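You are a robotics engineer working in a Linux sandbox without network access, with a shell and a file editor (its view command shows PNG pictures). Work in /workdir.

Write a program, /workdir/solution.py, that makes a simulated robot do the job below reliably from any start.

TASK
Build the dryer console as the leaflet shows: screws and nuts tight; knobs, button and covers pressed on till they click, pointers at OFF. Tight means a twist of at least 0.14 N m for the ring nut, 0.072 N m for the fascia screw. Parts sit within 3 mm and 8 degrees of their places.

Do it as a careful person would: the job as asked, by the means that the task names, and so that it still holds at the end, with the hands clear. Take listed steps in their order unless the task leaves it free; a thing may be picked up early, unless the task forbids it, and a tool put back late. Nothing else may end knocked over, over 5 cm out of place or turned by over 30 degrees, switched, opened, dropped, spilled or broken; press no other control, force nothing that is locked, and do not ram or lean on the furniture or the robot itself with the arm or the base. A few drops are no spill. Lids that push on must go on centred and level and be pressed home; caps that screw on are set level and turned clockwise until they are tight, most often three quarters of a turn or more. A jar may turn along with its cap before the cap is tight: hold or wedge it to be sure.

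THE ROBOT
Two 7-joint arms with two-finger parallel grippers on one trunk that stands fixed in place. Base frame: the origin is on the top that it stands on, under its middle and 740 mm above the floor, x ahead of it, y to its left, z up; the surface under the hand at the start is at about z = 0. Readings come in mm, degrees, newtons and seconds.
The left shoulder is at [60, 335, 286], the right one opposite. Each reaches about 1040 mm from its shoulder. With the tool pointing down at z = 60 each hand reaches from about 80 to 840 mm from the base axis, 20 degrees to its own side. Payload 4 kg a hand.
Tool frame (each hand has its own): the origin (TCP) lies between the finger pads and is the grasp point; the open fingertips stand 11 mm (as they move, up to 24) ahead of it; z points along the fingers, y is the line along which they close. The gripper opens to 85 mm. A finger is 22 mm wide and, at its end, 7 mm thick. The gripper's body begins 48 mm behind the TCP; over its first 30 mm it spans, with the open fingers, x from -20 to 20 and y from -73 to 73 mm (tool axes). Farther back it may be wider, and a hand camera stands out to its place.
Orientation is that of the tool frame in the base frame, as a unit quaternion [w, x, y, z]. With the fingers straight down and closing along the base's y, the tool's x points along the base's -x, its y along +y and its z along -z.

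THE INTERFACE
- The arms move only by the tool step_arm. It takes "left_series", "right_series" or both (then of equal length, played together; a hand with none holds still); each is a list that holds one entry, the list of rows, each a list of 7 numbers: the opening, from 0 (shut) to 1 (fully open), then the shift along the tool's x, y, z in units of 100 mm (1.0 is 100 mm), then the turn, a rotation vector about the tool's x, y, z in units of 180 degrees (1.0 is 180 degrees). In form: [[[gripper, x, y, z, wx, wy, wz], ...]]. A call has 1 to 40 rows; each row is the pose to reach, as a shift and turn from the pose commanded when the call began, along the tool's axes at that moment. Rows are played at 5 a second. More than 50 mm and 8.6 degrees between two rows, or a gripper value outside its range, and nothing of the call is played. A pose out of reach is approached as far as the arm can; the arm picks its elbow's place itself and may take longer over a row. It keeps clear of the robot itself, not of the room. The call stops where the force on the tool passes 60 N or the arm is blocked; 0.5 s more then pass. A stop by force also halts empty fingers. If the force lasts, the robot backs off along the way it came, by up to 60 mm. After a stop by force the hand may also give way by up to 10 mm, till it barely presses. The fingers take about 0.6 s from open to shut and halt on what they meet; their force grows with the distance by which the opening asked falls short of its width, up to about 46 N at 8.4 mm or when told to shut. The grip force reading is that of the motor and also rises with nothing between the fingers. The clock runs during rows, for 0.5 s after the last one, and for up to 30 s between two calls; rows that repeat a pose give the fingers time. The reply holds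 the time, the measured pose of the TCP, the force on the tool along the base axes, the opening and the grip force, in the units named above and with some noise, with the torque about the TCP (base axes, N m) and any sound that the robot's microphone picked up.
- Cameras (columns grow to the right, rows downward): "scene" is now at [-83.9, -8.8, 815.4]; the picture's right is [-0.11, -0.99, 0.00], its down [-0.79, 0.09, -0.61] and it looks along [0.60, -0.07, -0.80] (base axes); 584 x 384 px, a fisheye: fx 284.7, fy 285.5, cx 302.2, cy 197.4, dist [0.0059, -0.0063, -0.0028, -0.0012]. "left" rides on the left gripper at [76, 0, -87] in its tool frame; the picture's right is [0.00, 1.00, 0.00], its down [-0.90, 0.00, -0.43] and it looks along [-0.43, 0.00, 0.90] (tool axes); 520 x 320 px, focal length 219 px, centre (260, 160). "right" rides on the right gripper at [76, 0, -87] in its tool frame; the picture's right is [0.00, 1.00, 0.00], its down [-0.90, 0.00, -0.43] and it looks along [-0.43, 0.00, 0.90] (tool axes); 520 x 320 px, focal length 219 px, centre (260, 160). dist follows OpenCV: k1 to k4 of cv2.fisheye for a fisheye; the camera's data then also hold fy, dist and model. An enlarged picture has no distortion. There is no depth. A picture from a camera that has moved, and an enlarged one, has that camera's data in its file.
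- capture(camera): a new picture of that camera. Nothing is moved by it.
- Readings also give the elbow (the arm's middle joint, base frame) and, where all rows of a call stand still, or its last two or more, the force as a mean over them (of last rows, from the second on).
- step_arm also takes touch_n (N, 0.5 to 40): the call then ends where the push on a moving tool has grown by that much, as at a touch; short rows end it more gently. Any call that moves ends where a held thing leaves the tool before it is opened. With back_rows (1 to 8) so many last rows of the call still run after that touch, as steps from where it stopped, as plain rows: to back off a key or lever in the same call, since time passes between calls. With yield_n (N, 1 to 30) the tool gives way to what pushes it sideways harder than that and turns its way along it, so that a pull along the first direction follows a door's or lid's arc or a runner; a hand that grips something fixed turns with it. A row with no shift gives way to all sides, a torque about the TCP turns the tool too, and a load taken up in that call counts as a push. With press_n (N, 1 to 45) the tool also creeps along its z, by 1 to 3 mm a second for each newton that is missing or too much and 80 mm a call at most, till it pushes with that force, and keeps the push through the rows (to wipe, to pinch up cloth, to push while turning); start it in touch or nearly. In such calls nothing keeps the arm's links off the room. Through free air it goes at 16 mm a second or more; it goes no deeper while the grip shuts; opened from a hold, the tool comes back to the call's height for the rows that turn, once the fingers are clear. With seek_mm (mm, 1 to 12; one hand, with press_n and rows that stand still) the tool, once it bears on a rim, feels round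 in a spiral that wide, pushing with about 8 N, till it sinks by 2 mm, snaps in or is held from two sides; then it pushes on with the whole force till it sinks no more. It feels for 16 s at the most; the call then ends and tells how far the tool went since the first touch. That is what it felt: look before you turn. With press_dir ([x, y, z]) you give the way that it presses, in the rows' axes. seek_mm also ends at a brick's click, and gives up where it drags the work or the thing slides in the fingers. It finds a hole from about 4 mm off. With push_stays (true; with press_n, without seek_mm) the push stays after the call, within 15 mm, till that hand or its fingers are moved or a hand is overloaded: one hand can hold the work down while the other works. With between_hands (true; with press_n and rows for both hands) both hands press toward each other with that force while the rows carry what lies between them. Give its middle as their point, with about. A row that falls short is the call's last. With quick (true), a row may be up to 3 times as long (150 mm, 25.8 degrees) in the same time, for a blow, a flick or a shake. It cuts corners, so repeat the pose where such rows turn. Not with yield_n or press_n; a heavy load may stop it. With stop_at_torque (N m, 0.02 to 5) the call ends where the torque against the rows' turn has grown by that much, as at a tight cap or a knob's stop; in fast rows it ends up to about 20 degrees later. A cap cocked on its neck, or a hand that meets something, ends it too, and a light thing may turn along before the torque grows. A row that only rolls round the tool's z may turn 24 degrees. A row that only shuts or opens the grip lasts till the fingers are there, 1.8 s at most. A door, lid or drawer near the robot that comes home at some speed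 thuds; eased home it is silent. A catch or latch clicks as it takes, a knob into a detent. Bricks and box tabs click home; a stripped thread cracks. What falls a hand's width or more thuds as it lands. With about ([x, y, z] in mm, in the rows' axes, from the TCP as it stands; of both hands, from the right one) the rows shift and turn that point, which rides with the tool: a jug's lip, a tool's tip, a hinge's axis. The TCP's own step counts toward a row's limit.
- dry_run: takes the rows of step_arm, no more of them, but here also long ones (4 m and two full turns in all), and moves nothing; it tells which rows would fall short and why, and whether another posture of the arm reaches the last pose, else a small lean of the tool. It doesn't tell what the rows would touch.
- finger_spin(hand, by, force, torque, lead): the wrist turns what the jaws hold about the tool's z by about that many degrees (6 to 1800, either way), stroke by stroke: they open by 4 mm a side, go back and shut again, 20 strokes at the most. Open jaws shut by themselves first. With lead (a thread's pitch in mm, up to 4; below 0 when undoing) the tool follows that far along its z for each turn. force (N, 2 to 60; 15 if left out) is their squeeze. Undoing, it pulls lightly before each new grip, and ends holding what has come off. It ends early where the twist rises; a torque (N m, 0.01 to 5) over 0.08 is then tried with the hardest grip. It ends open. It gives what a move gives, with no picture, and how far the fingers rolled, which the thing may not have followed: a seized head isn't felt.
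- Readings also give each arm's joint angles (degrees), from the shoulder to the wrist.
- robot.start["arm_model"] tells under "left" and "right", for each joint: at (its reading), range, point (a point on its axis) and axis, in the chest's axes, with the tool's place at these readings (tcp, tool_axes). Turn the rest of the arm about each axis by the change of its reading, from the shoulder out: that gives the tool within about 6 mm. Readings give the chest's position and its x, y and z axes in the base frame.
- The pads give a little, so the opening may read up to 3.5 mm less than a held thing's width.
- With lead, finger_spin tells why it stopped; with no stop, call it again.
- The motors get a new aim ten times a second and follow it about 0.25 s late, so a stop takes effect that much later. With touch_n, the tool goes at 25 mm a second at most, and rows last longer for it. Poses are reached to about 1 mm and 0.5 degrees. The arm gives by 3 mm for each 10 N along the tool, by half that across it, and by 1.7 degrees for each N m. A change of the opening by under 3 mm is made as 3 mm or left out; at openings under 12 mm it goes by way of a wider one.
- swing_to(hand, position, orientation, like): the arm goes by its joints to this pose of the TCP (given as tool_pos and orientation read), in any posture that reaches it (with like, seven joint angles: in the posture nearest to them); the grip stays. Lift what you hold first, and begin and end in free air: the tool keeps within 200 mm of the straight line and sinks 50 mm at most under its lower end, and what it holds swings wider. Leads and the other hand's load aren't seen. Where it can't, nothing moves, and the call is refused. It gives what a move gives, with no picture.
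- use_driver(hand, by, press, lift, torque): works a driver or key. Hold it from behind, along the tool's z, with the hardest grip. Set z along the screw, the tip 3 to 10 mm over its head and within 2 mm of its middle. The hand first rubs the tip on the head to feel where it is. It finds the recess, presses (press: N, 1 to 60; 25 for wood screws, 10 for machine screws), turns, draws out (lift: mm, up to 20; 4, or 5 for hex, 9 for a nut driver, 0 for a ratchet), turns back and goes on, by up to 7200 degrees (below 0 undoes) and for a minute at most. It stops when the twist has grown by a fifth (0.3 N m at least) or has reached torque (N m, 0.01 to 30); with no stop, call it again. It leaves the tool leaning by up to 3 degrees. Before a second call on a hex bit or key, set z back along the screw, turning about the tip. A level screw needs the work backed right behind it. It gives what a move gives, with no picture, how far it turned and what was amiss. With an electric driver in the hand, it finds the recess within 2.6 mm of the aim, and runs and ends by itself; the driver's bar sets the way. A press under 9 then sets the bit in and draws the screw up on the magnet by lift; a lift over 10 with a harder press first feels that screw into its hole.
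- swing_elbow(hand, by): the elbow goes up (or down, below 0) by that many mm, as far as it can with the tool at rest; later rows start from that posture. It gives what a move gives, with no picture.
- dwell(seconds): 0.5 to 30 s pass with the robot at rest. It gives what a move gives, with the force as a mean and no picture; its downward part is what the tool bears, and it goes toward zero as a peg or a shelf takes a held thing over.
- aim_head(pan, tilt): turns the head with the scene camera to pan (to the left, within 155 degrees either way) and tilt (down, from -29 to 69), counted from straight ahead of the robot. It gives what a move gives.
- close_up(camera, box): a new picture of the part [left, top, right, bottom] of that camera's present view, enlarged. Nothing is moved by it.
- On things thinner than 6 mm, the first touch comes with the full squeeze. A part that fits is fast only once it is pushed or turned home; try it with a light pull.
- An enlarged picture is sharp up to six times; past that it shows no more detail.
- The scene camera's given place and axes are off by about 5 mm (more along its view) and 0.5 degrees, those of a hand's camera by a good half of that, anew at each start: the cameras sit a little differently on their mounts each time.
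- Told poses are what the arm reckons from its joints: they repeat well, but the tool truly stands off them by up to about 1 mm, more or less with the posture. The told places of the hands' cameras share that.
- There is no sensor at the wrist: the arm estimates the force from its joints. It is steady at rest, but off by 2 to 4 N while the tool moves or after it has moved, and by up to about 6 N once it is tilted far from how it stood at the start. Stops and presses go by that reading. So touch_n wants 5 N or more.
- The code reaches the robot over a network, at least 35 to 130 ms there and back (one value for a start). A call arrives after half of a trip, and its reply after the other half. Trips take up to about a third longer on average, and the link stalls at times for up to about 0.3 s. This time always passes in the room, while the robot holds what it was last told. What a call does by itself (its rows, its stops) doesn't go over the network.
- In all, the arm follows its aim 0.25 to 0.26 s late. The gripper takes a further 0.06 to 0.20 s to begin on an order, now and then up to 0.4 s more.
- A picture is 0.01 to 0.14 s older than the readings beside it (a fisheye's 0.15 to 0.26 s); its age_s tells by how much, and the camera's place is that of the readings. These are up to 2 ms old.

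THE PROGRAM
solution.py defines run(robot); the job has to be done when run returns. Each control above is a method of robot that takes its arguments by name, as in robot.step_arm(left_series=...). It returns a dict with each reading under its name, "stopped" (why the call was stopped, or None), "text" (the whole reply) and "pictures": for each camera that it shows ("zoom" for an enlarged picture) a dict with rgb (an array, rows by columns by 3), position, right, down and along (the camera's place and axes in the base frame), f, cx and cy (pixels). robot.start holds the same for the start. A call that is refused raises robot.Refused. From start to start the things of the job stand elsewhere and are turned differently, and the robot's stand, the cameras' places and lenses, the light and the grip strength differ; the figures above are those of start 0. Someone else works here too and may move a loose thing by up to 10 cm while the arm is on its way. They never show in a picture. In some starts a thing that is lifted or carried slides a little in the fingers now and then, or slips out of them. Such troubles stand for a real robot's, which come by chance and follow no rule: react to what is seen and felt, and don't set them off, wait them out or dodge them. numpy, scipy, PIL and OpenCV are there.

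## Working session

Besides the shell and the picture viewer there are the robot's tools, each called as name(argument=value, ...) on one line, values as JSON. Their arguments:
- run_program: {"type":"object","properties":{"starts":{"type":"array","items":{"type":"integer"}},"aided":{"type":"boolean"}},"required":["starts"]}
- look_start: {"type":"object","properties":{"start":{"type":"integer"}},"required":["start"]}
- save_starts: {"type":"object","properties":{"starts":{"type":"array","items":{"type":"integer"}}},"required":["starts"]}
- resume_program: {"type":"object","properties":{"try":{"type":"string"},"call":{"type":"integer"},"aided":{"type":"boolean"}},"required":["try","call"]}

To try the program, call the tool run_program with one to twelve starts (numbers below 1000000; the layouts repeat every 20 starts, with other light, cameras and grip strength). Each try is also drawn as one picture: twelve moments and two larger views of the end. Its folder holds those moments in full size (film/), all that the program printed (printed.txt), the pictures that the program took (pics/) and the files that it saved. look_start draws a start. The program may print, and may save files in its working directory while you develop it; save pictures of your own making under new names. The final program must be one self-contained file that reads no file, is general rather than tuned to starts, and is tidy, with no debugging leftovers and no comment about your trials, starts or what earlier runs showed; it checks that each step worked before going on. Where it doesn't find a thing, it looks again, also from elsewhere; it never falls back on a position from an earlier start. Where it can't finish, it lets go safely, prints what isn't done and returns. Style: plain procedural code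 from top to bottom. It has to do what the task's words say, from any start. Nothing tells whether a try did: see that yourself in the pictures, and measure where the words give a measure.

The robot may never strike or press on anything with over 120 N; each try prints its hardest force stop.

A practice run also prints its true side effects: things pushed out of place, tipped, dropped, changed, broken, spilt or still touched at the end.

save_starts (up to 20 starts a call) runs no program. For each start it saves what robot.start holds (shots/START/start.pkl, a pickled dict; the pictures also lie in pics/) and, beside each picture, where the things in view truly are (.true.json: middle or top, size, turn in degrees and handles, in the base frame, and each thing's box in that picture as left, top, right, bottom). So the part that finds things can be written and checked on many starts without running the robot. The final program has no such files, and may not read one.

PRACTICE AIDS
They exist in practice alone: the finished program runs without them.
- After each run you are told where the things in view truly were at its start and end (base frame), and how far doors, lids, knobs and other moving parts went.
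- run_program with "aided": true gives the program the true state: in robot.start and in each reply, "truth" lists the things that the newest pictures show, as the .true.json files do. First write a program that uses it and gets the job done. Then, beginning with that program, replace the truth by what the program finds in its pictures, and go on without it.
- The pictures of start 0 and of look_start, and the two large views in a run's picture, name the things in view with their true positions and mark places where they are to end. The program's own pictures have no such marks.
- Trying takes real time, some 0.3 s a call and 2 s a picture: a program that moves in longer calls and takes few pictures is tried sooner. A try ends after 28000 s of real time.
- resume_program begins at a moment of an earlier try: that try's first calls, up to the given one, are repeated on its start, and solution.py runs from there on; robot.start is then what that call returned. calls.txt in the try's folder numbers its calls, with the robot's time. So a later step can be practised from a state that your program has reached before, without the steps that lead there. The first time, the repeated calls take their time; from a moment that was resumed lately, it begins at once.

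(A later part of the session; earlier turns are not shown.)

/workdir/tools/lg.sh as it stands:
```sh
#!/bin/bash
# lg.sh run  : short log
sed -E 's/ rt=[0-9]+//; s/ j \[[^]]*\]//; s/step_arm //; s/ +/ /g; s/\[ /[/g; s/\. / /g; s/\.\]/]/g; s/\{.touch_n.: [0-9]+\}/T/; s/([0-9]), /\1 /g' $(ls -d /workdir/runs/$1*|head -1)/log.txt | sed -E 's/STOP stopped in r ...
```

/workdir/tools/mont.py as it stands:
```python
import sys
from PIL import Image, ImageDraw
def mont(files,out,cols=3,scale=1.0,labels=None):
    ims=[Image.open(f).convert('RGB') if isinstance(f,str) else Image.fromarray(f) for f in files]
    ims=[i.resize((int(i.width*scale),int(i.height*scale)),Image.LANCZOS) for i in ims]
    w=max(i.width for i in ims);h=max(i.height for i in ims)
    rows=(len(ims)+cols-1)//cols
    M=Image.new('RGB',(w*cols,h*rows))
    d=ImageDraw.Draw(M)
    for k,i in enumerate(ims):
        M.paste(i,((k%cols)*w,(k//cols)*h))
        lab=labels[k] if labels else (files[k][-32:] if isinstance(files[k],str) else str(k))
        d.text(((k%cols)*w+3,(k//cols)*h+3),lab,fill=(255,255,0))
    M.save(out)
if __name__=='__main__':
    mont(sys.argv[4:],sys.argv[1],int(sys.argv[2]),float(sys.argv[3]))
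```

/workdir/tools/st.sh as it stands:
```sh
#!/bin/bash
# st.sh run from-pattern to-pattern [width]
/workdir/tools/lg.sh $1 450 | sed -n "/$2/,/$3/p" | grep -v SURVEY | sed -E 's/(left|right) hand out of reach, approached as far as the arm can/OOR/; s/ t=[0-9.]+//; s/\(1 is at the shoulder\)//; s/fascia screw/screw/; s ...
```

run_program(starts=[3,6,10,12,13,15,16,17,18,19])

```text
start 3: the program ran to its end; ended at 1163 s after 575 calls; force stops 0; side effects: none; picture: runs/029_start3/film.png
truly, at the start (base frame, mm): console housing middle [455.0, -302.0, 17.0], turned 88.0 degrees; timer switch middle [580.0, -703.0, 32.0], turned 89.0 degrees; heat switch middle [508.0, -702.0, 32.0], turned 89.0 degrees; signal switch middle [652.0, -704.0, 32.0], turned 89.0 degrees; buzzer middle [656.0, -619.0, 17.0], turned 89.0 degrees; time display middle [581.0, -618.0, 21.0], turned 89.0 degrees; start switch middle [512.0, -617.0, 26.0], turned 89.0 degrees; console fascia middle [589.0, -308.0, 19.0], turned 80.0 degrees; ring nut middle [682.0, 68.0, 8.0], turned 96.0 degrees; control knob middle [688.0, 12.0, 17.0], turned 96.0 degrees; ring nut middle [616.0, 61.0, 8.0], turned 96.0 degrees; control knob middle [622.0, 5.0, 17.0], turned 96.0 degrees; ring nut middle [551.0, 54.0, 8.0], turned 96.0 degrees; control knob middle [557.0, -2.0, 17.0], turned 96.0 degrees; start button middle [456.0, 45.0, 11.0], turned -177.0 degrees; fascia screw middle [424.0, 76.0, 8.0], turned -75.0 degrees
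truly, at the end (base frame, mm): console housing middle [452.0, -297.0, 17.0], turned 87.0 degrees; time display middle [454.0, -189.0, 22.0], turned 87.0 degrees; console fascia middle [451.0, -296.0, 36.0], turned 87.0 degrees; ring nut middle [444.0, -452.0, 42.0], turned 42.0 degrees; control knob middle [444.0, -451.0, 53.0], turned 92.0 degrees; ring nut middle [447.0, -379.0, 42.0], turned 60.0 degrees; control knob middle [448.0, -379.0, 53.0], turned 86.0 degrees; ring nut middle [451.0, -306.0, 42.0], turned 35.0 degrees; control knob middle [451.0, -306.0, 53.0], turned 86.0 degrees; start button middle [460.0, -128.0, 47.0], turned 138.0 degrees; fascia screw middle [441.0, -508.0, 35.0], turned -154.0 degrees; end cover middle [462.0, -85.0, 37.0], turned 86.0 degrees; knob tray middle [557.0, 58.0, 9.0], turned 96.0 degrees; console screwdriver middle [571.0, 118.0, 19.0], turned -174.0 degrees; teal towel middle [381.0, 276.0, 20.0], its own corners [[461.0, 290.0, 3.0], [353.0, 201.0, 4.0], [247.0, 305.0, 3.0], [449.0, 373.0, 5.0]], 31% lying open; fascia rest middle [589.0, -308.0, 8.0], turned 80.0 degrees
fascia screw: it doesn't go into its place; trying again
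The console is built.

start 6: the program ran to its end; ended at 1062 s after 536 calls; force stops 0; side effects: none; picture: runs/029_start6/film.png
truly, at the start (base frame, mm): console housing middle [503.0, -254.0, 17.0], turned 92.0 degrees; timer switch middle [599.0, -660.0, 32.0], turned 91.0 degrees; heat switch middle [527.0, -661.0, 32.0], turned 91.0 degrees; signal switch middle [671.0, -659.0, 32.0], turned 91.0 degrees; buzzer middle [673.0, -574.0, 17.0], turned 91.0 degrees; time display middle [598.0, -575.0, 21.0], turned 91.0 degrees; start switch middle [529.0, -575.0, 26.0], turned 91.0 degrees; console fascia middle [660.0, -247.0, 19.0], turned 97.0 degrees; ring nut middle [636.0, 119.0, 8.0], turned 89.0 degrees; control knob middle [635.0, 63.0, 17.0], turned 89.0 degrees; ring nut middle [570.0, 121.0, 8.0], turned 89.0 degrees; control knob middle [569.0, 64.0, 17.0], turned 89.0 degrees; ring nut middle [504.0, 122.0, 8.0], turned 89.0 degrees; control knob middle [503.0, 65.0, 17.0], turned 89.0 degrees; start button middle [440.0, 69.0, 11.0], turned 89.0 degrees; fascia screw middle [415.0, -43.0, 4.0], turned -37.0 degrees
truly, at the end (base frame, mm): console housing middle [504.0, -255.0, 17.0], turned 92.0 degrees; time display middle [497.0, -147.0, 22.0], turned 92.0 degrees; console fascia middle [503.0, -256.0, 36.0], turned 92.0 degrees; ring nut middle [509.0, -410.0, 42.0], turned 37.0 degrees; control knob middle [508.0, -410.0, 53.0], turned 94.0 degrees; ring nut middle [504.0, -264.0, 42.0], turned 31.0 degrees; control knob middle [506.0, -337.0, 53.0], turned 96.0 degrees; ring nut middle [506.0, -337.0, 42.0], turned 32.0 degrees; control knob middle [504.0, -264.0, 53.0], turned 91.0 degrees; start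 button middle [499.0, -87.0, 47.0], turned 32.0 degrees; fascia screw middle [497.0, -43.0, 35.0], turned 102.0 degrees; end cover middle [497.0, -43.0, 37.0], turned 92.0 degrees; knob tray middle [511.0, 125.0, 9.0], turned 89.0 degrees; console screwdriver middle [532.0, 183.0, 19.0], turned 179.0 degrees; fascia rest middle [660.0, -247.0, 8.0], turned 97.0 degrees; teal towel middle [340.0, 308.0, 20.0], its own corners [[419.0, 329.0, 3.0], [318.0, 232.0, 4.0], [204.0, 327.0, 3.0], [400.0, 410.0, 5.0]], 31% lying open
The console is built.

start 10: the program ran to its end; ended at 1115 s after 537 calls; force stops 0; side effects: none; picture: runs/029_start10/film.png
truly, at the start (base frame, mm): console housing middle [468.0, -112.0, 17.0], turned 97.0 degrees; timer switch middle [636.0, -495.0, 32.0], turned 95.0 degrees; heat switch middle [564.0, -502.0, 32.0], turned 95.0 degrees; signal switch middle [707.0, -488.0, 32.0], turned 95.0 degrees; buzzer middle [702.0, -403.0, 17.0], turned 95.0 degrees; time display middle [628.0, -410.0, 21.0], turned 95.0 degrees; start switch middle [559.0, -417.0, 26.0], turned 95.0 degrees; console fascia middle [663.0, -100.0, 19.0], turned 86.0 degrees; ring nut middle [636.0, 259.0, 8.0], turned 95.0 degrees; control knob middle [641.0, 202.0, 17.0], turned 95.0 degrees; ring nut middle [571.0, 253.0, 8.0], turned 95.0 degrees; control knob middle [575.0, 196.0, 17.0], turned 95.0 degrees; ring nut middle [505.0, 248.0, 8.0], turned 95.0 degrees; control knob middle [510.0, 191.0, 17.0], turned 95.0 degrees; start button middle [395.0, 227.0, 11.0], turned 106.0 degrees; end cover middle [478.0, -507.0, 15.0], turned 95.0 degrees
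truly, at the end (base frame, mm): console housing middle [463.0, -111.0, 17.0], turned 96.0 degrees; time display middle [448.0, -4.0, 22.0], turned 96.0 degrees; console fascia middle [463.0, -109.0, 36.0], turned 96.0 degrees; ring nut middle [479.0, -265.0, 42.0], turned 52.0 degrees; control knob middle [471.0, -192.0, 53.0], turned 97.0 degrees; ring nut middle [464.0, -120.0, 42.0], turned 91.0 degrees; control knob middle [479.0, -265.0, 53.0], turned 95.0 degrees; ring nut middle [472.0, -192.0, 42.0], turned 124.0 degrees; control knob middle [464.0, -120.0, 53.0], turned 97.0 degrees; start button middle [446.0, 56.0, 47.0], turned 126.0 degrees; end cover middle [485.0, -321.0, 37.0], turned 97.0 degrees; end cover middle [441.0, 100.0, 37.0], turned 96.0 degrees; knob tray middle [511.0, 251.0, 9.0], turned 95.0 degrees; console screwdriver middle [527.0, 311.0, 19.0], turned -175.0 degrees; teal towel middle [318.0, 450.0, 20.0], its own corners [[395.0, 475.0, 3.0], [300.0, 373.0, 4.0], [181.0, 462.0, 3.0], [372.0, 555.0, 5.0]], 31% lying open; dryer console leaflet middle [255.0, -119.0, 133.0], turned 105.0 degrees
The console is built.

start 12: the program ran to its end; ended at 566 s after 397 calls; force stops 0; side effects: none; picture: runs/029_start12/film.png
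truly, at the start (base frame, mm): console housing middle [536.0, -218.0, 17.0], turned 100.0 degrees; timer switch middle [653.0, -593.0, 32.0], turned 96.0 degrees; heat switch middle [581.0, -601.0, 32.0], turned 96.0 degrees; signal switch middle [724.0, -585.0, 32.0], turned 96.0 degrees; buzzer middle [718.0, -500.0, 17.0], turned 96.0 degrees; time display middle [643.0, -509.0, 21.0], turned 96.0 degrees; start switch middle [575.0, -517.0, 26.0], turned 96.0 degrees; console fascia middle [671.0, -200.0, 19.0], turned 98.0 degrees; ring nut middle [656.0, 154.0, 8.0], turned 99.0 degrees; control knob middle [665.0, 98.0, 17.0], turned 99.0 degrees; ring nut middle [591.0, 143.0, 8.0], turned 99.0 degrees; control knob middle [600.0, 87.0, 17.0], turned 99.0 degrees; ring nut middle [526.0, 133.0, 8.0], turned 99.0 degrees; control knob middle [535.0, 76.0, 17.0], turned 99.0 degrees; start button middle [435.0, 55.0, 11.0], turned 147.0 degrees; end cover middle [496.0, -608.0, 15.0], turned 96.0 degrees
truly, at the end (base frame, mm): console housing middle [536.0, -217.0, 17.0], turned 100.0 degrees; timer switch middle [559.0, -371.0, 33.0], turned 100.0 degrees; heat switch middle [547.0, -299.0, 33.0], turned 100.0 degrees; signal switch middle [535.0, -227.0, 33.0], turned 100.0 degrees; time display middle [514.0, -111.0, 22.0], turned 100.0 degrees; start switch middle [507.0, -52.0, 27.0], turned 99.0 degrees; console fascia middle [536.0, -217.0, 36.0], turned 100.0 degrees; control knob middle [665.0, 98.0, 17.0], turned 99.0 degrees; control knob middle [600.0, 87.0, 17.0], turned 99.0 degrees; ring nut middle [526.0, 133.0, 8.0], turned 99.0 degrees; control knob middle [535.0, 76.0, 17.0], turned 99.0 degrees; start button middle [435.0, 55.0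, 11.0], turned 147.0 degrees; fascia screw middle [387.0, 131.0, 8.0], turned 52.0 degrees; end cover middle [454.0, -477.0, 13.0], turned 25.0 degrees; fascia rest middle [671.0, -200.0, 8.0], turned 98.0 degrees; teal towel middle [318.0, 348.0, 20.0], its own corners [[394.0, 374.0, 3.0], [301.0, 270.0, 4.0], [180.0, 357.0, 3.0], [369.0, 454.0, 5.0]], 31% lying open
timer switch: it isn't where it was; trying again
fascia screw: no grip on it is free; trying again
fascia screw: the fingers didn't close on it; trying again
fascia screw: the fingers didn't close on it; trying again
fascia screw: the fingers didn't close on it; trying again
fascia screw: the fingers didn't close on it; trying again
fascia screw: the fingers didn't close on it; trying again
fascia screw: the fingers didn't close on it; trying again
fascia screw: the fingers didn't close on it; trying again
fascia screw: the fingers didn't close on it; trying again
fascia screw: the fingers didn't close on it; trying again
fascia screw: the fingers didn't close on it; trying again
fascia screw: the fingers didn't close on it; trying again
fascia screw: the fingers didn't close on it; trying again
fascia screw: the fingers didn't close on it; trying again
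fascia screw: the fingers didn't close on it; trying again
fascia screw: the fingers didn't close on it; trying again
fascia screw: the fingers didn't close on it; trying again
fascia screw: the fingers didn't close on it; trying again
fascia screw: the fingers came down on something; trying again
fascia screw: no grip on it is free; trying again
Stopped: the fascia screw can't be fitted. Not done: fascia screw, ring nut, ring nut, ring nut, start button, control knob, control knob, control knob, end cover, end cover.

start 13: the program ran to its end; ended at 1371 s after 682 calls; force stops 0; side effects: dc outer on the floor; dc knob2 on the floor; dc driver on the floor; teal towel on the floor; dc driver was pushed out of place; teal towel was pushed out of place; picture: runs/029_start13/film.png
truly, at the start (base frame, mm): console housing middle [530.0, -250.0, 17.0], turned 88.0 degrees; timer switch middle [645.0, -651.0, 32.0], turned 92.0 degrees; heat switch middle [573.0, -653.0, 32.0], turned 92.0 degrees; signal switch middle [717.0, -649.0, 32.0], turned 92.0 degrees; buzzer middle [717.0, -564.0, 17.0], turned 92.0 degrees; time display middle [642.0, -566.0, 21.0], turned 92.0 degrees; start switch middle [573.0, -568.0, 26.0], turned 92.0 degrees; console fascia middle [665.0, -247.0, 19.0], turned 86.0 degrees; ring nut middle [671.0, 100.0, 8.0], turned 92.0 degrees; control knob middle [673.0, 43.0, 17.0], turned 92.0 degrees; ring nut middle [605.0, 98.0, 8.0], turned 92.0 degrees; control knob middle [607.0, 41.0, 17.0], turned 92.0 degrees; ring nut middle [539.0, 96.0, 8.0], turned 92.0 degrees; control knob middle [541.0, 39.0, 17.0], turned 92.0 degrees; start button middle [465.0, 109.0, 11.0], turned -112.0 degrees; end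 cover middle [487.0, -653.0, 15.0], turned 92.0 degrees
truly, at the end (base frame, mm): console housing middle [407.0, 352.0, 17.0], turned 101.0 degrees; signal switch middle [406.0, 342.0, 33.0], turned 100.0 degrees; time display middle [382.0, 457.0, 22.0], turned 101.0 degrees; console fascia middle [406.0, 352.0, 36.0], turned 101.0 degrees; control knob middle [437.0, 200.0, 53.0], turned 102.0 degrees; ring nut middle [409.0, 343.0, 42.0], turned 31.0 degrees; control knob middle [423.0, 271.0, 53.0], turned 98.0 degrees; start button middle [374.0, 516.0, 47.0], turned -69.0 degrees; fascia screw middle [449.0, 144.0, 35.0], turned -119.0 degrees; end cover middle [487.0, -653.0, 15.0], turned 92.0 degrees; end cover middle [443.0, -547.0, 13.0], turned -166.0 degrees; switch tray middle [594.0, -608.0, 6.0], turned 92.0 degrees; dryer console leaflet middle [270.0, -336.0, 133.0], turned 84.0 degrees; yellow t-shirt middle [182.0, -744.0, 2.0], its own corners (two of the hem, then the upper outer ends) [[368.0, -872.0, 2.0], [359.0, -603.0, 5.0], [87.0, -538.0, 3.0], [101.0, -956.0, 3.0]], the middle of its top edge [21.0, -750.0, 2.0], 100% lying open; fascia rest middle [665.0, -247.0, 8.0], turned 86.0 degrees
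fascia: it slipped from the fingers; trying again
fascia: it slipped from the fingers; trying again
control knob: the fingers didn't close on it; trying again
control knob: it isn't where it was; trying again
control knob: it slipped from the fingers; trying again
control knob: it slipped from the fingers; trying again
control knob: it slipped from the fingers; trying again
control knob: it isn't where it was; trying again
control knob: it isn't where it was; trying again
control knob: it slipped from the fingers; trying again
control knob: it slipped from the fingers; trying again
control knob: it slipped from the fingers; trying again
control knob: it slipped from the fingers; trying again
control knob: it slipped from the fingers; trying again
control knob: it slipped from the fingers; trying again
Stopped: the control knob can't be fitted. Not done: control knob, end cover, end cover.

start 15: the program ran to its end; ended at 901 s after 940 calls; force stops 0; side effects: none; picture: runs/029_start15/film.png
truly, at the start (base frame, mm): console housing middle [474.0, -169.0, 17.0], turned 87.0 degrees; timer switch middle [609.0, -561.0, 32.0], turned 91.0 degrees; heat switch middle [537.0, -562.0, 32.0], turned 91.0 degrees; signal switch middle [681.0, -559.0, 32.0], turned 91.0 degrees; buzzer middle [682.0, -474.0, 17.0], turned 91.0 degrees; time display middle [607.0, -476.0, 21.0], turned 91.0 degrees; start switch middle [538.0, -477.0, 26.0], turned 91.0 degrees; console fascia middle [609.0, -188.0, 19.0], turned 90.0 degrees; ring nut middle [667.0, 179.0, 8.0], turned 87.0 degrees; control knob middle [664.0, 122.0, 17.0], turned 87.0 degrees; ring nut middle [601.0, 182.0, 8.0], turned 87.0 degrees; control knob middle [598.0, 126.0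, 17.0], turned 87.0 degrees; ring nut middle [535.0, 186.0, 8.0], turned 87.0 degrees; control knob middle [532.0, 129.0, 17.0], turned 87.0 degrees; start button middle [413.0, 218.0, 11.0], turned 121.0 degrees; fascia screw middle [474.0, 181.0, 8.0], turned -147.0 degrees
truly, at the end (base frame, mm): console housing middle [477.0, -168.0, 17.0], turned 86.0 degrees; timer switch middle [462.0, -322.0, 33.0], turned 86.0 degrees; heat switch middle [468.0, -250.0, 33.0], turned 86.0 degrees; signal switch middle [473.0, -177.0, 33.0], turned 86.0 degrees; time display middle [482.0, -60.0, 22.0], turned 86.0 degrees; start switch middle [489.0, -1.0, 27.0], turned 86.0 degrees; console fascia middle [476.0, -167.0, 36.0], turned 86.0 degrees; control knob middle [598.0, 126.0, 17.0], turned 87.0 degrees; ring nut middle [535.0, 186.0, 8.0], turned 87.0 degrees; control knob middle [532.0, 129.0, 17.0], turned 87.0 degrees; start button middle [413.0, 218.0, 11.0], turned 121.0 degrees; end cover middle [451.0, -561.0, 15.0], turned 91.0 degrees; fascia screw middle [487.0, -27.0, 42.0], turned 136.0 degrees; end cover middle [449.0, -477.0, 15.0], turned 91.0 degrees; knob tray middle [542.0, 189.0, 9.0], turned 87.0 degrees; console screwdriver middle [565.0, 245.0, 19.0], turned 177.0 degrees
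heat switch: it isn't where it was; trying again
fascia screw: it doesn't go into its place; trying again
fascia screw: it isn't where it was; trying again
fascia screw: the fingers came down on something; trying again
fascia screw: the fingers came down on something; trying again
fascia screw: the fingers didn't close on it; trying again
fascia screw: its pose isn't clear; trying again
fascia screw: the fingers didn't close on it; trying again
fascia screw: the fingers came down on something; trying again
fascia screw: no grip on it is free; trying again
fascia screw: the fingers came down on something; trying again
fascia screw: no grip on it is free; trying again
fascia screw: no grip on it is free; trying again
fascia screw: the fingers didn't close on it; trying again
Stopped: the fascia screw can't be fitted. Not done: fascia screw, ring nut, ring nut, ring nut, start button, control knob, control knob, control knob, end cover, end cover.

start 16: the program ran to its end; ended at 33 s after 30 calls; force stops 0; side effects: none; picture: runs/029_start16/film.png
truly, at the start (base frame, mm): console housing middle [449.0, -144.0, 17.0], turned 87.0 degrees; timer switch middle [562.0, -558.0, 32.0], turned 87.0 degrees; heat switch middle [490.0, -554.0, 32.0], turned 87.0 degrees; signal switch middle [634.0, -561.0, 32.0], turned 87.0 degrees; buzzer middle [641.0, -477.0, 17.0], turned 87.0 degrees; time display middle [566.0, -473.0, 21.0], turned 87.0 degrees; start switch middle [497.0, -469.0, 26.0], turned 87.0 degrees; console fascia middle [635.0, -144.0, 19.0], turned 81.0 degrees; control knob middle [647.0, 194.0, 17.0], turned 157.0 degrees; end cover middle [404.0, -547.0, 15.0], turned 87.0 degrees; fascia screw middle [291.0, 87.0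, 4.0], turned 172.0 degrees; end cover middle [408.0, -463.0, 15.0], turned 87.0 degrees; dryer console leaflet middle [571.0, 45.0, 162.0], turned 152.0 degrees; knob tray middle [550.0, 202.0, 9.0], turned 90.0 degrees; fascia rest middle [634.0, -144.0, 8.0], turned 81.0 degrees; switch tray middle [514.0, -510.0, 6.0], turned 87.0 degrees
truly, at the end (base frame, mm): console housing middle [449.0, -144.0, 17.0], turned 87.0 degrees; timer switch middle [562.0, -558.0, 32.0], turned 87.0 degrees; heat switch middle [490.0, -554.0, 32.0], turned 87.0 degrees; signal switch middle [634.0, -561.0, 32.0], turned 87.0 degrees; buzzer middle [641.0, -477.0, 17.0], turned 87.0 degrees; time display middle [566.0, -473.0, 21.0], turned 87.0 degrees; start switch middle [497.0, -469.0, 26.0], turned 87.0 degrees; console fascia middle [635.0, -144.0, 19.0], turned 81.0 degrees; control knob middle [647.0, 194.0, 17.0], turned 157.0 degrees; ring nut middle [543.0, 199.0, 8.0], turned 90.0 degrees; start button middle [448.0, 212.0, 11.0], turned -37.0 degrees; fascia screw middle [410.0, 219.0, 7.0], turned -71.0 degrees; end cover middle [404.0, -547.0, 15.0], turned 87.0 degrees; end cover middle [408.0, -463.0, 15.0], turned 87.0 degrees; dryer console leaflet middle [554.0, 49.0, 163.0], turned 167.0 degrees; switch tray middle [514.0, -510.0, 6.0], turned 87.0 degrees
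Stopped: the leaflet's stand isn't in its place and may be in the arms' way. Not done: timer switch, heat switch, signal switch, buzzer, time display, start switch, fascia, fascia screw, fascia screw, ring nut, ring nut, ring nut, start button, control knob, control knob, control knob, end cover, end cover.

start 17: the program ran to its end; ended at 910 s after 859 calls; force stops 0; side effects: none; picture: runs/029_start17/film.png
truly, at the start (base frame, mm): console housing middle [471.0, -171.0, 17.0], turned 91.0 degrees; timer switch middle [592.0, -562.0, 32.0], turned 90.0 degrees; heat switch middle [520.0, -562.0, 32.0], turned 90.0 degrees; signal switch middle [664.0, -562.0, 32.0], turned 90.0 degrees; buzzer middle [667.0, -477.0, 17.0], turned 90.0 degrees; time display middle [592.0, -477.0, 21.0], turned 90.0 degrees; start switch middle [523.0, -477.0, 26.0], turned 90.0 degrees; console fascia middle [681.0, -169.0, 19.0], turned 86.0 degrees; ring nut middle [684.0, 189.0, 8.0], turned 84.0 degrees; control knob middle [678.0, 132.0, 17.0], turned 84.0 degrees; ring nut middle [618.0, 195.0, 8.0], turned 84.0 degrees; control knob middle [613.0, 139.0, 17.0], turned 84.0 degrees; ring nut middle [553.0, 202.0, 8.0], turned 84.0 degrees; control knob middle [547.0, 145.0, 17.0], turned 84.0 degrees; start button middle [483.0, 180.0, 11.0], turned 55.0 degrees; fascia screw middle [361.0, 202.0, 4.0], turned -15.0 degrees
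truly, at the end (base frame, mm): console housing middle [472.0, -171.0, 17.0], turned 91.0 degrees; timer switch middle [471.0, -327.0, 33.0], turned 91.0 degrees; heat switch middle [470.0, -254.0, 33.0], turned 91.0 degrees; signal switch middle [468.0, -181.0, 33.0], turned 91.0 degrees; time display middle [467.0, -64.0, 22.0], turned 91.0 degrees; start switch middle [470.0, -4.0, 27.0], turned 91.0 degrees; console fascia middle [472.0, -172.0, 36.0], turned 91.0 degrees; ring nut middle [684.0, 189.0, 8.0], turned 84.0 degrees; control knob middle [678.0, 132.0, 17.0], turned 84.0 degrees; ring nut middle [618.0, 195.0, 8.0], turned 84.0 degrees; control knob middle [613.0, 139.0, 17.0], turned 84.0 degrees; ring nut middle [553.0, 202.0, 8.0], turned 84.0 degrees; control knob middle [547.0, 145.0, 17.0], turned 84.0 degrees; start button middle [483.0, 180.0, 11.0], turned 55.0 degrees; fascia screw middle [500.0, -352.0, 40.0], turned -85.0 degrees; end cover middle [434.0, -559.0, 15.0], turned 90.0 degrees
fascia screw: it isn't where it was; trying again
fascia screw: it has left its seat; trying again
fascia screw: no grip on it is free; trying again
fascia screw: no grip on it is free; trying again
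fascia screw: the fingers came down on something; trying again
fascia screw: no grip on it is free; trying again
fascia screw: its pose isn't clear; trying again
fascia screw: the fingers didn't close on it; trying again
fascia screw: its pose isn't clear; trying again
fascia screw: its pose isn't clear; trying again
fascia screw: its pose isn't clear; trying again
fascia screw: its pose isn't clear; trying again
fascia screw: the fingers didn't close on it; trying again
fascia screw: the fingers didn't close on it; trying again
Stopped: the fascia screw can't be fitted. Not done: fascia screw, ring nut, ring nut, ring nut, start button, control knob, control knob, control knob, end cover, end cover.

start 18: the program ran to its end; ended at 1056 s after 512 calls; force stops 0; side effects: none; picture: runs/029_start18/film.png
truly, at the start (base frame, mm): console housing middle [500.0, -158.0, 17.0], turned 87.0 degrees; timer switch middle [572.0, -549.0, 32.0], turned 89.0 degrees; heat switch middle [500.0, -549.0, 32.0], turned 89.0 degrees; signal switch middle [644.0, -550.0, 32.0], turned 89.0 degrees; buzzer middle [648.0, -465.0, 17.0], turned 89.0 degrees; time display middle [573.0, -464.0, 21.0], turned 89.0 degrees; start switch middle [504.0, -464.0, 26.0], turned 89.0 degrees; console fascia middle [648.0, -141.0, 19.0], turned 97.0 degrees; ring nut middle [656.0, 198.0, 8.0], turned 90.0 degrees; control knob middle [656.0, 141.0, 17.0], turned 90.0 degrees; ring nut middle [590.0, 197.0, 8.0], turned 90.0 degrees; control knob middle [590.0, 140.0, 17.0], turned 90.0 degrees; ring nut middle [524.0, 197.0, 8.0], turned 90.0 degrees; control knob middle [524.0, 140.0, 17.0], turned 90.0 degrees; start button middle [434.0, 164.0, 11.0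], turned 19.0 degrees; fascia screw middle [383.0, 84.0, 4.0], turned 60.0 degrees
truly, at the end (base frame, mm): console housing middle [500.0, -158.0, 17.0], turned 87.0 degrees; time display middle [502.0, -50.0, 22.0], turned 87.0 degrees; console fascia middle [499.0, -157.0, 36.0], turned 87.0 degrees; ring nut middle [499.0, -167.0, 42.0], turned 115.0 degrees; control knob middle [491.0, -313.0, 53.0], turned 87.0 degrees; ring nut middle [495.0, -239.0, 42.0], turned 37.0 degrees; control knob middle [495.0, -240.0, 53.0], turned 81.0 degrees; ring nut middle [491.0, -313.0, 42.0], turned 40.0 degrees; control knob middle [499.0, -167.0, 53.0], turned 87.0 degrees; start button middle [509.0, 10.0, 47.0], turned 45.0 degrees; end cover middle [488.0, -369.0, 37.0], turned 86.0 degrees; fascia screw middle [488.0, -369.0, 35.0], turned -127.0 degrees; end cover middle [511.0, 54.0, 37.0], turned 88.0 degrees; knob tray middle [531.0, 200.0, 9.0], turned 90.0 degrees; console screwdriver middle [551.0, 258.0, 19.0], turned -180.0 degrees; fascia rest middle [648.0, -141.0, 8.0], turned 97.0 degrees
The console is built.

start 19: the program ran to its end; ended at 1095 s after 531 calls; force stops 0; side effects: none; picture: runs/029_start19/film.png
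truly, at the start (base frame, mm): console housing middle [473.0, -119.0, 17.0], turned 98.0 degrees; timer switch middle [656.0, -501.0, 32.0], turned 93.0 degrees; heat switch middle [584.0, -505.0, 32.0], turned 93.0 degrees; signal switch middle [728.0, -498.0, 32.0], turned 93.0 degrees; buzzer middle [727.0, -413.0, 17.0], turned 93.0 degrees; time display middle [652.0, -416.0, 21.0], turned 93.0 degrees; start switch middle [583.0, -420.0, 26.0], turned 93.0 degrees; console fascia middle [618.0, -75.0, 19.0], turned 96.0 degrees; ring nut middle [636.0, 270.0, 8.0], turned 93.0 degrees; control knob middle [639.0, 213.0, 17.0], turned 93.0 degrees; ring nut middle [570.0, 266.0, 8.0], turned 93.0 degrees; control knob middle [573.0, 209.0, 17.0], turned 93.0 degrees; ring nut middle [504.0, 262.0, 8.0], turned 93.0 degrees; control knob middle [507.0, 205.0, 17.0], turned 93.0 degrees; start button middle [444.0, 204.0, 11.0], turned 93.0 degrees; fascia screw middle [444.0, 245.0, 8.0], turned 150.0 degrees
truly, at the end (base frame, mm): console housing middle [471.0, -115.0, 17.0], turned 97.0 degrees; time display middle [454.0, -8.0, 22.0], turned 97.0 degrees; console fascia middle [470.0, -114.0, 36.0], turned 97.0 degrees; ring nut middle [481.0, -196.0, 42.0], turned 97.0 degrees; control knob middle [481.0, -196.0, 53.0], turned 99.0 degrees; ring nut middle [472.0, -124.0, 42.0], turned 119.0 degrees; control knob middle [490.0, -269.0, 53.0], turned 96.0 degrees; ring nut middle [490.0, -268.0, 42.0], turned 50.0 degrees; control knob middle [472.0, -124.0, 53.0], turned 99.0 degrees; start button middle [449.0, 52.0, 47.0], turned 160.0 degrees; fascia screw middle [444.0, 96.0, 35.0], turned 49.0 degrees; end cover middle [444.0, 96.0, 37.0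], turned 97.0 degrees; fascia screw middle [497.0, -325.0, 35.0], turned -96.0 degrees; end cover middle [497.0, -325.0, 37.0], turned 98.0 degrees; knob tray middle [511.0, 266.0, 9.0], turned 93.0 degrees; console screwdriver middle [528.0, 325.0, 19.0], turned -177.0 degrees
control knob: its pose isn't clear; trying again
The console is built.
```

```bash
cd /workdir && tools/st.sh 029_start13 "== step 6" "== step 7" 140 | head -24; echo ...; tools/st.sh 029_start13 "== step 15" "XX" 140 | head -32
```

```text
== step 6 fascia call 137
 plan right w 70.0 lean 0 hand [664 -248 37 266 -1 0] target [0 0 33 0 0 0] 0.0s
138 travel<approach r 14 [666.2 -247.0 83.1] F [0.5 0.5 -1.8] w 69.9 0.0 
 fit v032 fascia q=0.69 [665.3 -246.5 16.2 -0.1 0.3 85.9] d [1.3 -0.9 -0.9 0 -0.3 -0 ] 
 plan right w 70.0 lean 0 hand [665 -247 36 266 0 0] target [0 0 33 0 0 0] 0.0s
140 take r 1 [663.7 -246.6 44.9] F [-0.9 0.9 -0.8] w 69.6 0.1 
141 feel_down<take r 1 T [665.5 -245.9 35.4] F [0.8 -0.8 -1.1] w 69.6 0.2 
142 take r 1 [665.5 -246.0 35.5] F [0.5 -0.7 0.0] w 57.9 38.7 
143 travel<line_up r 7 [623.4 -247.5 116.0] F [1.1 -0.1 -0.6] w 0.0 23.2 STOP the held thing left the tool; the commanded pose is now the me
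!! MISHAP it slipped from the fingers
144 travel<overview r 15 [582.8 -247.7 249.9] F [-0.4 0.0 -2.5] w 85.2 0.1 
 plan right w 70.0 lean 0 hand [666 -245 36 268 0 -0] target [0 0 33 0 0 0] 0.0s
150 travel<approach r 15 [667.0 -245.0 81.6] F [1.2 0.9 0.5] w 70.5 0.0 
 fit v033 fascia q=0.69 [666.5 -245.4 16.8 -0.4 -0.1 88.2] d [-0.2 -0.3 0.6 0.2 0.3 -0.1] 
 plan right w 70.0 lean 0 hand [667 -245 36 268 0 0] target [0 0 33 0 0 0] 0.0s
152 take r 1 [666.5 -245.9 47.1] F [0.5 1.0 -2.0] w 70.5 0.1 
153 feel_down<take r 1 T [666.3 -245.3 35.8] F [1.0 0.4 -1.0] w 70.5 0.1 
154 take r 1 [666.4 -245.1 36.1] F [0.2 0.1 -1.2] w 57.9 39.3 
155 travel<line_up r 7 [573.2 -247.7 114.8] F [2.5 2.0 -0.9] w 0.0 20.3 STOP the held thing left the tool; the commanded pose is now the mea
!! MISHAP it slipped from the fingers
156 back_off<back_off r 1 [573.1 -247.8 114.7] F [2.4 2.3 -0.7] w 0.0 21.5 
157 travel<overview r 15 [532.3 -248.5 309.9] F [0.6 0.4 -1.1] w 85.2 0.2 
 plan right w 70.0 lean 0 hand [639 -245 37 266 0 -1] target [0 0 33 0 0 0] 0.0s
163 travel<approach r 14 [639.1 -244.9 82.6] F [0.8 0.0 1.1] w 70.5 0.1 
...
== step 15 control knob call 484
 plan right w 43.9 lean 0 hand [541 40 40 258 0 0] target [-9 0 40 0 0 0] 0.3s
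485 travel<approach r 13 [539.3 39.9 84.8] F [-0.5 1.8 -1.6] w 44.4 0.0 
 fit v091 control knob q=0.05 [540.9 41.7 3.9 -0 0 92.9] d [2.2 0.2 -0.1 -0 0 -0 ] 
 fit v091 control knob q=0.06 [537.5 42.2 3.3 0.2 -0.9 92.9] d [2.9 3.6 -0.7 -0.4 -0.7 -0 ] W
!! MISHAP it isn't where it was
487 back_off<back_off r 1 [539.6 39.9 114.0] F [-0.9 2.0 -1.8] w 44.4 0.1 
488 travel<travel r 13 [471.7 -400.8 239.6] F [0.0 0.6 -1.0] w 44.4 0.1 
489 travel<overview l 12 [500.7 39.7 309.4] F [0.1 1.0 1.3] w 84.9 0.1 
495 travel<overview r 5 [520.8 -329.5 309.9] F [-0.8 -0.5 -1.4] w 85.2 0.0 
 plan right w 43.9 lean 0 hand [524 -331 84 189 0 0] target [-9 0 40 0 0 0] 0.3s
501 travel<approach r 5 [523.8 -330.7 128.4] F [-0.9 0.3 -3.6] w 44.1 0.0 
 fit v092 housing q=0.61 [525.8 -248.6 -0.3 -0 -0.1 88.2] d [-0.3 0.2 -0.3 -0.1 -0 -0 ] 
 fit v092 control knob q=0.39 [525.6 -329.3 48.7 0.4 -0.2 83.9] d [1.5 -1.8 -0.1 -0 -0.1 -0 ] 
 fit v092 control knob q=0.50 [522.6 -330.6 40.7 -0.6 2.7 83.9] d [-0 1.1 -8.1 1.1 2.4 0 ] W
 plan right w 43.9 lean 0 hand [523 -331 74 194 0 0] target [-9 0 40 0 0 0] 0.3s
503 take r 1 [522.4 -331.1 92.4] F [1.7 -0.3 -1.7] w 44.1 0.0 
504 feel_down<take r 1 T [522.5 -331.1 73.2] F [0.3 0.4 -2.1] w 44.1 0.1 
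505 take r 1 [522.3 -330.5 73.7] F [-0.4 2.2 -1.5] w 30.3 39.0 
506 travel<travel l 11 [468.5 400.9 241.0] F [0.1 -1.6 -0.6] w 84.9 0.1 
507 travel<line_up r 4 [526.2 -258.0 120.4] F [-0.9 -1.8 -13.7] w 31.5 38.9 
 fit v093 control knob q=0.58 [524.9 -258.8 84.7 2.1 5.1 88.2] d [-0.4 -0.1 0.4 -0.2 -4.8 -0 ] 
 fit v093 control knob q=0.58 [525.3 -258.7 85.1 2.1 5 88.2] d [-0 -0.1 -0 -0.2 -4.8 -0 ] W
 fit v093 housing q=0.14 [531.2 -248 -0.6 -0 -0.1 88.1] d [0.7 -5.3 -0.7 -0 -0 -0 ] 
 fit v093 housing q=0.19 [531.7 -257.6 -0.2 0.2 0.2 87.1] d [-8.8 -6.4 -0.2 0.2 0 -1 ] W
 fit v094 control knob q=0.55 [524.2 -258.9 84 2.3 5.9 88.1] d [-0.4 -0.2 0.6 -0.3 -0.8 -0 ] 
 fit v094 control knob q=0.55 [524.6 -258.8 84.4 2.1 5.7 88.1] d [-0.1 -0.2 0.2 -0.3 -0.5 -0 ] W
 fit v094 housing q=0.13 [522.5 -248.5 0.7 -0 0.1 87.7] d [0.1 3.4 0.7 0 0.1 -0.5] 
 fit v094 housing q=0.11 [532.1 -244.8 -0.7 -0.1 -0.2 87.6] d [3.8 -5.7 -0.7 -0.2 -0.1 -0.6] W
510 travel<overview r 7 [485.9 -257.8 309.0] F [-0.9 0.3 -13.5] w 32.7 38.8 
516 travel<line_up r 7 [526.3 -260.6 121.6] F [-0.3 -3.0 -8.9] w 31.2 38.7 
 fit v095 control knob q=0.44 [532.5 -257.7 83.5 -1 -3.7 88.2] d [3.6 -0.2 2.2 -0.1 2.6 -0 ] 
```

```bash
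cd /workdir && tools/st.sh 029_start13 "== step 13" "== step 15" 140 | grep -B7 -A9 "MISHAP" | head -30; grep SURVEY runs/029_start13/log.txt | sed -n 7,8p | cut -c150-520; python3 tools/mont.py view/a.png 1 .8 runs/029_start13/p08.jpg
```

```text
 fit v080 control knob q=0.62 [541.2 39.5 4.2 -0 -0 91.7] d [-2.4 -1.3 0.2 -0 0 -0 ] 
 fit v080 control knob q=0.62 [541.3 39.6 4.5 -0.1 0.1 91.7] d [-2.3 -1.4 0.5 0 0.1 0 ] W
 plan right w 43.9 lean 0 hand [541 40 40 258 0 0] target [-155 0 40 0 0 0] 0.3s
413 take r 3 [541.0 40.1 56.1] F [1.3 1.4 -1.7] w 43.5 0.1 
414 feel_down<take r 1 T [541.6 38.9 39.8] F [0.8 0.4 -1.3] w 43.5 0.0 
415 take r 1 [541.6 39.0 40.5] F [1.1 0.7 -1.0] w 0.0 30.8 
416 take r 2 [541.6 39.0 40.5] F [1.1 0.3 -1.0] w 44.4 0.0 
!! MISHAP the fingers didn't close on it
417 back_off<back_off r 2 [540.7 39.6 114.0] F [0.2 2.0 -3.1] w 44.4 0.0 
 plan right w 43.9 lean 0 hand [671 44 40 242 0 0] target [-155 0 40 0 0 0] 0.4s
418 travel<approach r 5 [671.4 43.7 85.9] F [1.7 1.2 -1.7] w 44.4 0.0 
 fit v081 control knob q=0.68 [672.9 44.1 4.1 -0 0.1 92 ] d [-2.5 -0.2 0.1 0 0.1 -0 ] 
 plan right w 43.9 lean 0 hand [672 41 40 243 0 0] target [-155 0 40 0 0 0] 0.3s
420 take r 1 [671.5 41.1 56.3] F [0.5 -0.3 -2.8] w 44.4 0.0 
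421 feel_down<take r 1 T [671.8 41.8 40.6] F [-0.1 1.2 -2.9] w 44.4 0.1 
422 take r 1 [671.0 42.2 40.8] F [-0.4 0.6 -2.7] w 31.2 38.6 
423 travel<line_up r 14 [518.8 -408.7 120.8] F [1.4 -1.0 -1.6] w 31.2 39.2 
[('end cover', 486, -619, 0.48), ('end cover', 488, -653, 0.68), ('end cover', 443, -549, 0.77), ('control k', 591, 114, 0.73), ('end cover', 411, 436, 0.47), ('post', 413, 35, 0.67), ('post', 410, 85, 0.63), ('control k', 525, -308, 0.46)]
[('end cover', 486, -619, 0.48), ('control k', 591, 114, 0.73), ('end cover', 411, 436, 0.47), ('control k', 525, -308, 0.46), ('end cover', 488, -652, 0.72), ('end cover', 443, -547, 0.76), ('post', 409, 89, 0.71), ('post', 414, 32, 0.64), ('control k', 526, -399, 0.45), ('control k', 524, -330, 0.56)]
```

View /workdir/view/a.png

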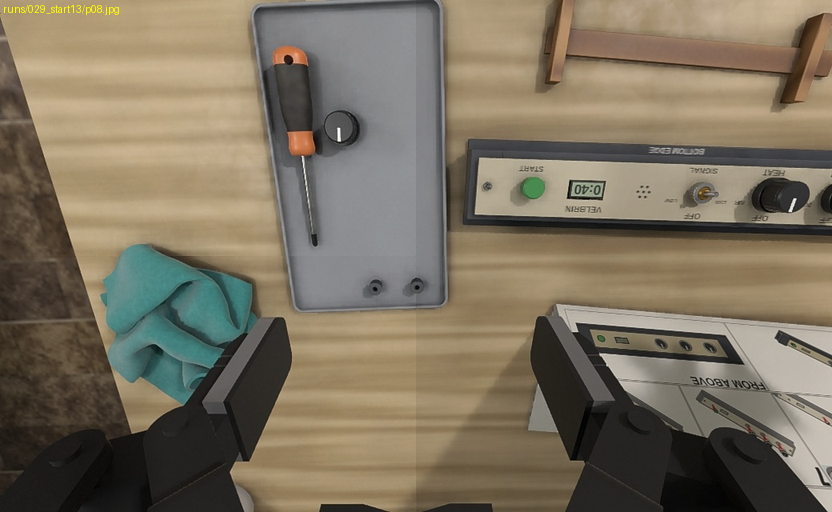

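```bash
cd /workdir && tools/st.sh 029_start17 "== step 7" "XX" 135 | grep -v "post q\|swing\|W$" | head -60
```

```text
== step 7 screw call 156
 plan right w 20.7 lean -8 hand [349 205 26 348 -2 -8] target [-212 0 28 0 0 160] 0.0s
157 travel<travel l 7 [469.6 606.9 240.3] F [0.2 -1.4 -0.3] w 85.2 0.0 
158 travel<approach r 13 [341.8 206.6 71.0] F [-0.1 0.7 0.2] w 20.4 0.0 
 speck v037 [359 203 4] q=0.94 [369.3 200.8 1.7 -8 -75.7 -10.2]
 plan right w 20.7 lean -8 hand [351 205 26 348 -2 -8] target [-212 0 28 0 0 160] 0.0s
160 take r 1 [351.4 204.2 45.7] F [0.8 1.0 0.4] w 20.4 0.0 
161 feel_down<take r 1 T [351.6 205.1 25.4] F [0.8 -1.2 5.7] w 20.4 0.0 
162 take r 1 [351.1 206.3 25.5] F [1.2 0.4 5.8] w 9.2 45.5 
163 travel<travel r 20 [437.3 -250.8 140.2] F [0.8 1.7 0.8] w 9.2 45.9 
164 travel<travel r 7 [469.5 -401.7 148.9] F [-0.6 1.0 0.6] w 9.2 46.4 
168 travel<line_up r 2 [469.8 -400.5 85.7] F [-0.1 0.0 0.7] w 9.2 45.6 
 fit v038 screw q=0.61 [475.3 -382.7 62 -0.9 -0.1 -108.8] d [0.4 -0 0.3 0 -0.5 0.1] 
 fit v038 housing q=0.79 [470.8 -171.1 -0.1 -0.4 -0.3 91.3] d [0.9 0.3 0 -0.5 0 0.2] 
170 feel_down<line_up r 1 T [468.9 -400.6 65.8] F [0.7 1.4 0.9] w 9.2 46.4 
 fit v039 screw q=0.58 [474.9 -382.7 42.1 -0.7 -0.7 -108.7] d [-0.2 -0.1 0.2 0.1 -1.1 0.1] 
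 fit v039 housing q=0.78 [470.1 -170.9 -0.3 -0.1 -0.1 91.5] d [0.2 -0.1 -0.3 -0.2 -0 0.2] 
172 lower r 1 [469.2 -401.9 64.0] F [0.7 1.5 0.8] w 9.2 45.5 
173 feel_down<lower r 1 T [469.9 -400.3 56.7] F [-0.2 0.7 2.3] w 9.2 45.4 TOUCH 
174 feel_down<lower r 1 T [470.0 -400.7 56.5] F [1.2 1.8 7.4] w 9.2 45.9 
 fit v040 screw q=0.80 [475.9 -382.7 33.2 -0.1 0.7 -108.3] d [0 0.1 -0 -0.7 -0 -0 ] 
176 release r 2 [469.8 -400.8 57.1] F [-0.3 0.6 3.5] w 17.9 0.6 
177 release r 1 [469.0 -401.3 99.2] F [0.6 0.5 0.7] w 17.6 0.0 
 fit v041 housing q=0.56 [472.6 -171.3 -0.4 -0.1 -0.1 91.3] d [-0.4 -1.5 -0.4 -0.1 0 -0.2] 
 fit v041 screw q=0.16 [473.9 -387 32.5 0.1 -0.1 -108.7] d [4.7 -1.9 -0.1 0 0.1 0 ] 
!! MISHAP it isn't where it was
179 back_off<back_off r 1 [469.4 -401.2 114.4] F [0.6 0.3 0.2] w 17.6 0.2 
180 stand_up<travel r 1 [469.3 -401.4 150.4] F [-0.2 1.2 1.5] w 17.6 0.0 
184 travel<overview r 6 [436.0 -382.9 310.2] F [-0.3 0.4 1.0] w 85.2 0.0 
 speck v042 [484 5 41] q=0.42 [477.3 14 39.7 81.1 -41.3 103.8]
 speck v043 [488 -73 41] q=0.27 [481 -62.9 39.7 66.4 -53.8 85 ]
 speck v044 [448 10 41] q=0.00 [444.7 4.6 39.7 70.1 -51 89.8]
 speck v045 [490 -42 41] q=0.32 [477.7 -38.4 39.7 101.6 -16.1 130.1]
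 speck v046 [472 -385 41] q=-0.23 [467.5 -397.3 39.7 0 -76 0 ]
 speck v047 [631 -282 4] q=0.32 [633 -278.1 1.7 55 -61.1 70.5]
 speck v048 [645 -289 4] q=0.35 [649.1 -301.9 1.7 -55 -61.1 -70.5]
 speck v049 [432 -396 4] q=0.57 [429.3 -400.7 1.7 -107.9 -5.7 -138 ]
 speck v050 [633 -291 4] q=0.33 [632.7 -285.9 1.7 -58.9 -58.9 -75.3]
 speck v051 [421 53 4] q=0.27 [421.2 57.7 1.7 66.4 -53.8 85 ]
 speck v052 [518 -198 4] q=0.49 [518.7 -203.6 1.7 -51.2 -63.2 -65.5]
 speck v053 [343 -425 4] q=0.52 [346.6 -406.1 1.7 58.9 -58.9 75.3]
 speck v054 [523 -398 4] q=0.58 [523.4 -385.5 1.7 51.2 -63.2 65.5]
 speck v055 [436 96 4] q=0.29 [449.5 93.9 1.7 0 -76 0 ]
 speck v056 [325 -511 4] q=0.26 [309.7 -510.9 1.7 -107.9 -5.7 -138 ]
 speck v057 [516 65 4] q=0.42 [503.6 61 1.7 66.4 -53.8 85 ]
 speck v058 [435 -357 4] q=-0.03 [436.6 -358.3 1.7 51.2 -63.2 65.5]
 plan right w 20.7 lean -8 hand [447 228 26 342 -2 -8] target [-212 0 28 0 0 150] 0.0s
207 travel<approach r 19 [440.6 142.7 144.3] F [-0.2 0.1 0.6] w 20.8 0.1 
208 travel<approach r 4 [441.6 229.9 70.2] F [0.1 0.3 -0.2] w 20.8 0.0 
 speck v059 [458 225 4] q=0.63 [466.4 220.9 5.7 -11.9 -75.3 -15.3]
 plan right w 20.7 lean -8 hand [448 227 30 342 -2 -8] target [-212 0 28 0 0 150] 0.0s
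210 take r 1 [448.0 226.6 48.9] F [1.4 0.2 -0.5] w 20.8 0.1 
211 feel_down<take r 1 T [448.9 227.2 29.4] F [0.3 -0.9 5.2] w 20.8 0.1 
212 take r 1 [449.0 227.4 29.6] F [-0.2 -1.4 6.6] w 8.8 45.7 
213 travel<travel r 20 [463.7 -263.1 140.1] F [0.3 0.6 0.3] w 8.8 45.8 
214 travel<travel r 6 [468.5 -400.3 150.1] F [0.8 1.0 1.1] w 8.8 45.1 
218 travel<line_up r 2 [468.8 -399.6 85.1] F [0.5 0.2 0.3] w 8.8 45.6 
 fit v060 screw q=0.68 [477.2 -384.1 61.4 -1.4 -0.9 -118.6] d [-0.5 -0 -0.2 0 -1.4 0.1] 
 fit v060 housing q=0.65 [473.9 -171.1 -0.9 -0.5 -0.5 91 ] d [0.2 0.6 -1 -0.7 -0 -0.3] 
220 feel_down<line_up r 1 T [467.7 -399.3 64.9] F [0.4 1.3 1.6] w 8.8 45.7 
```

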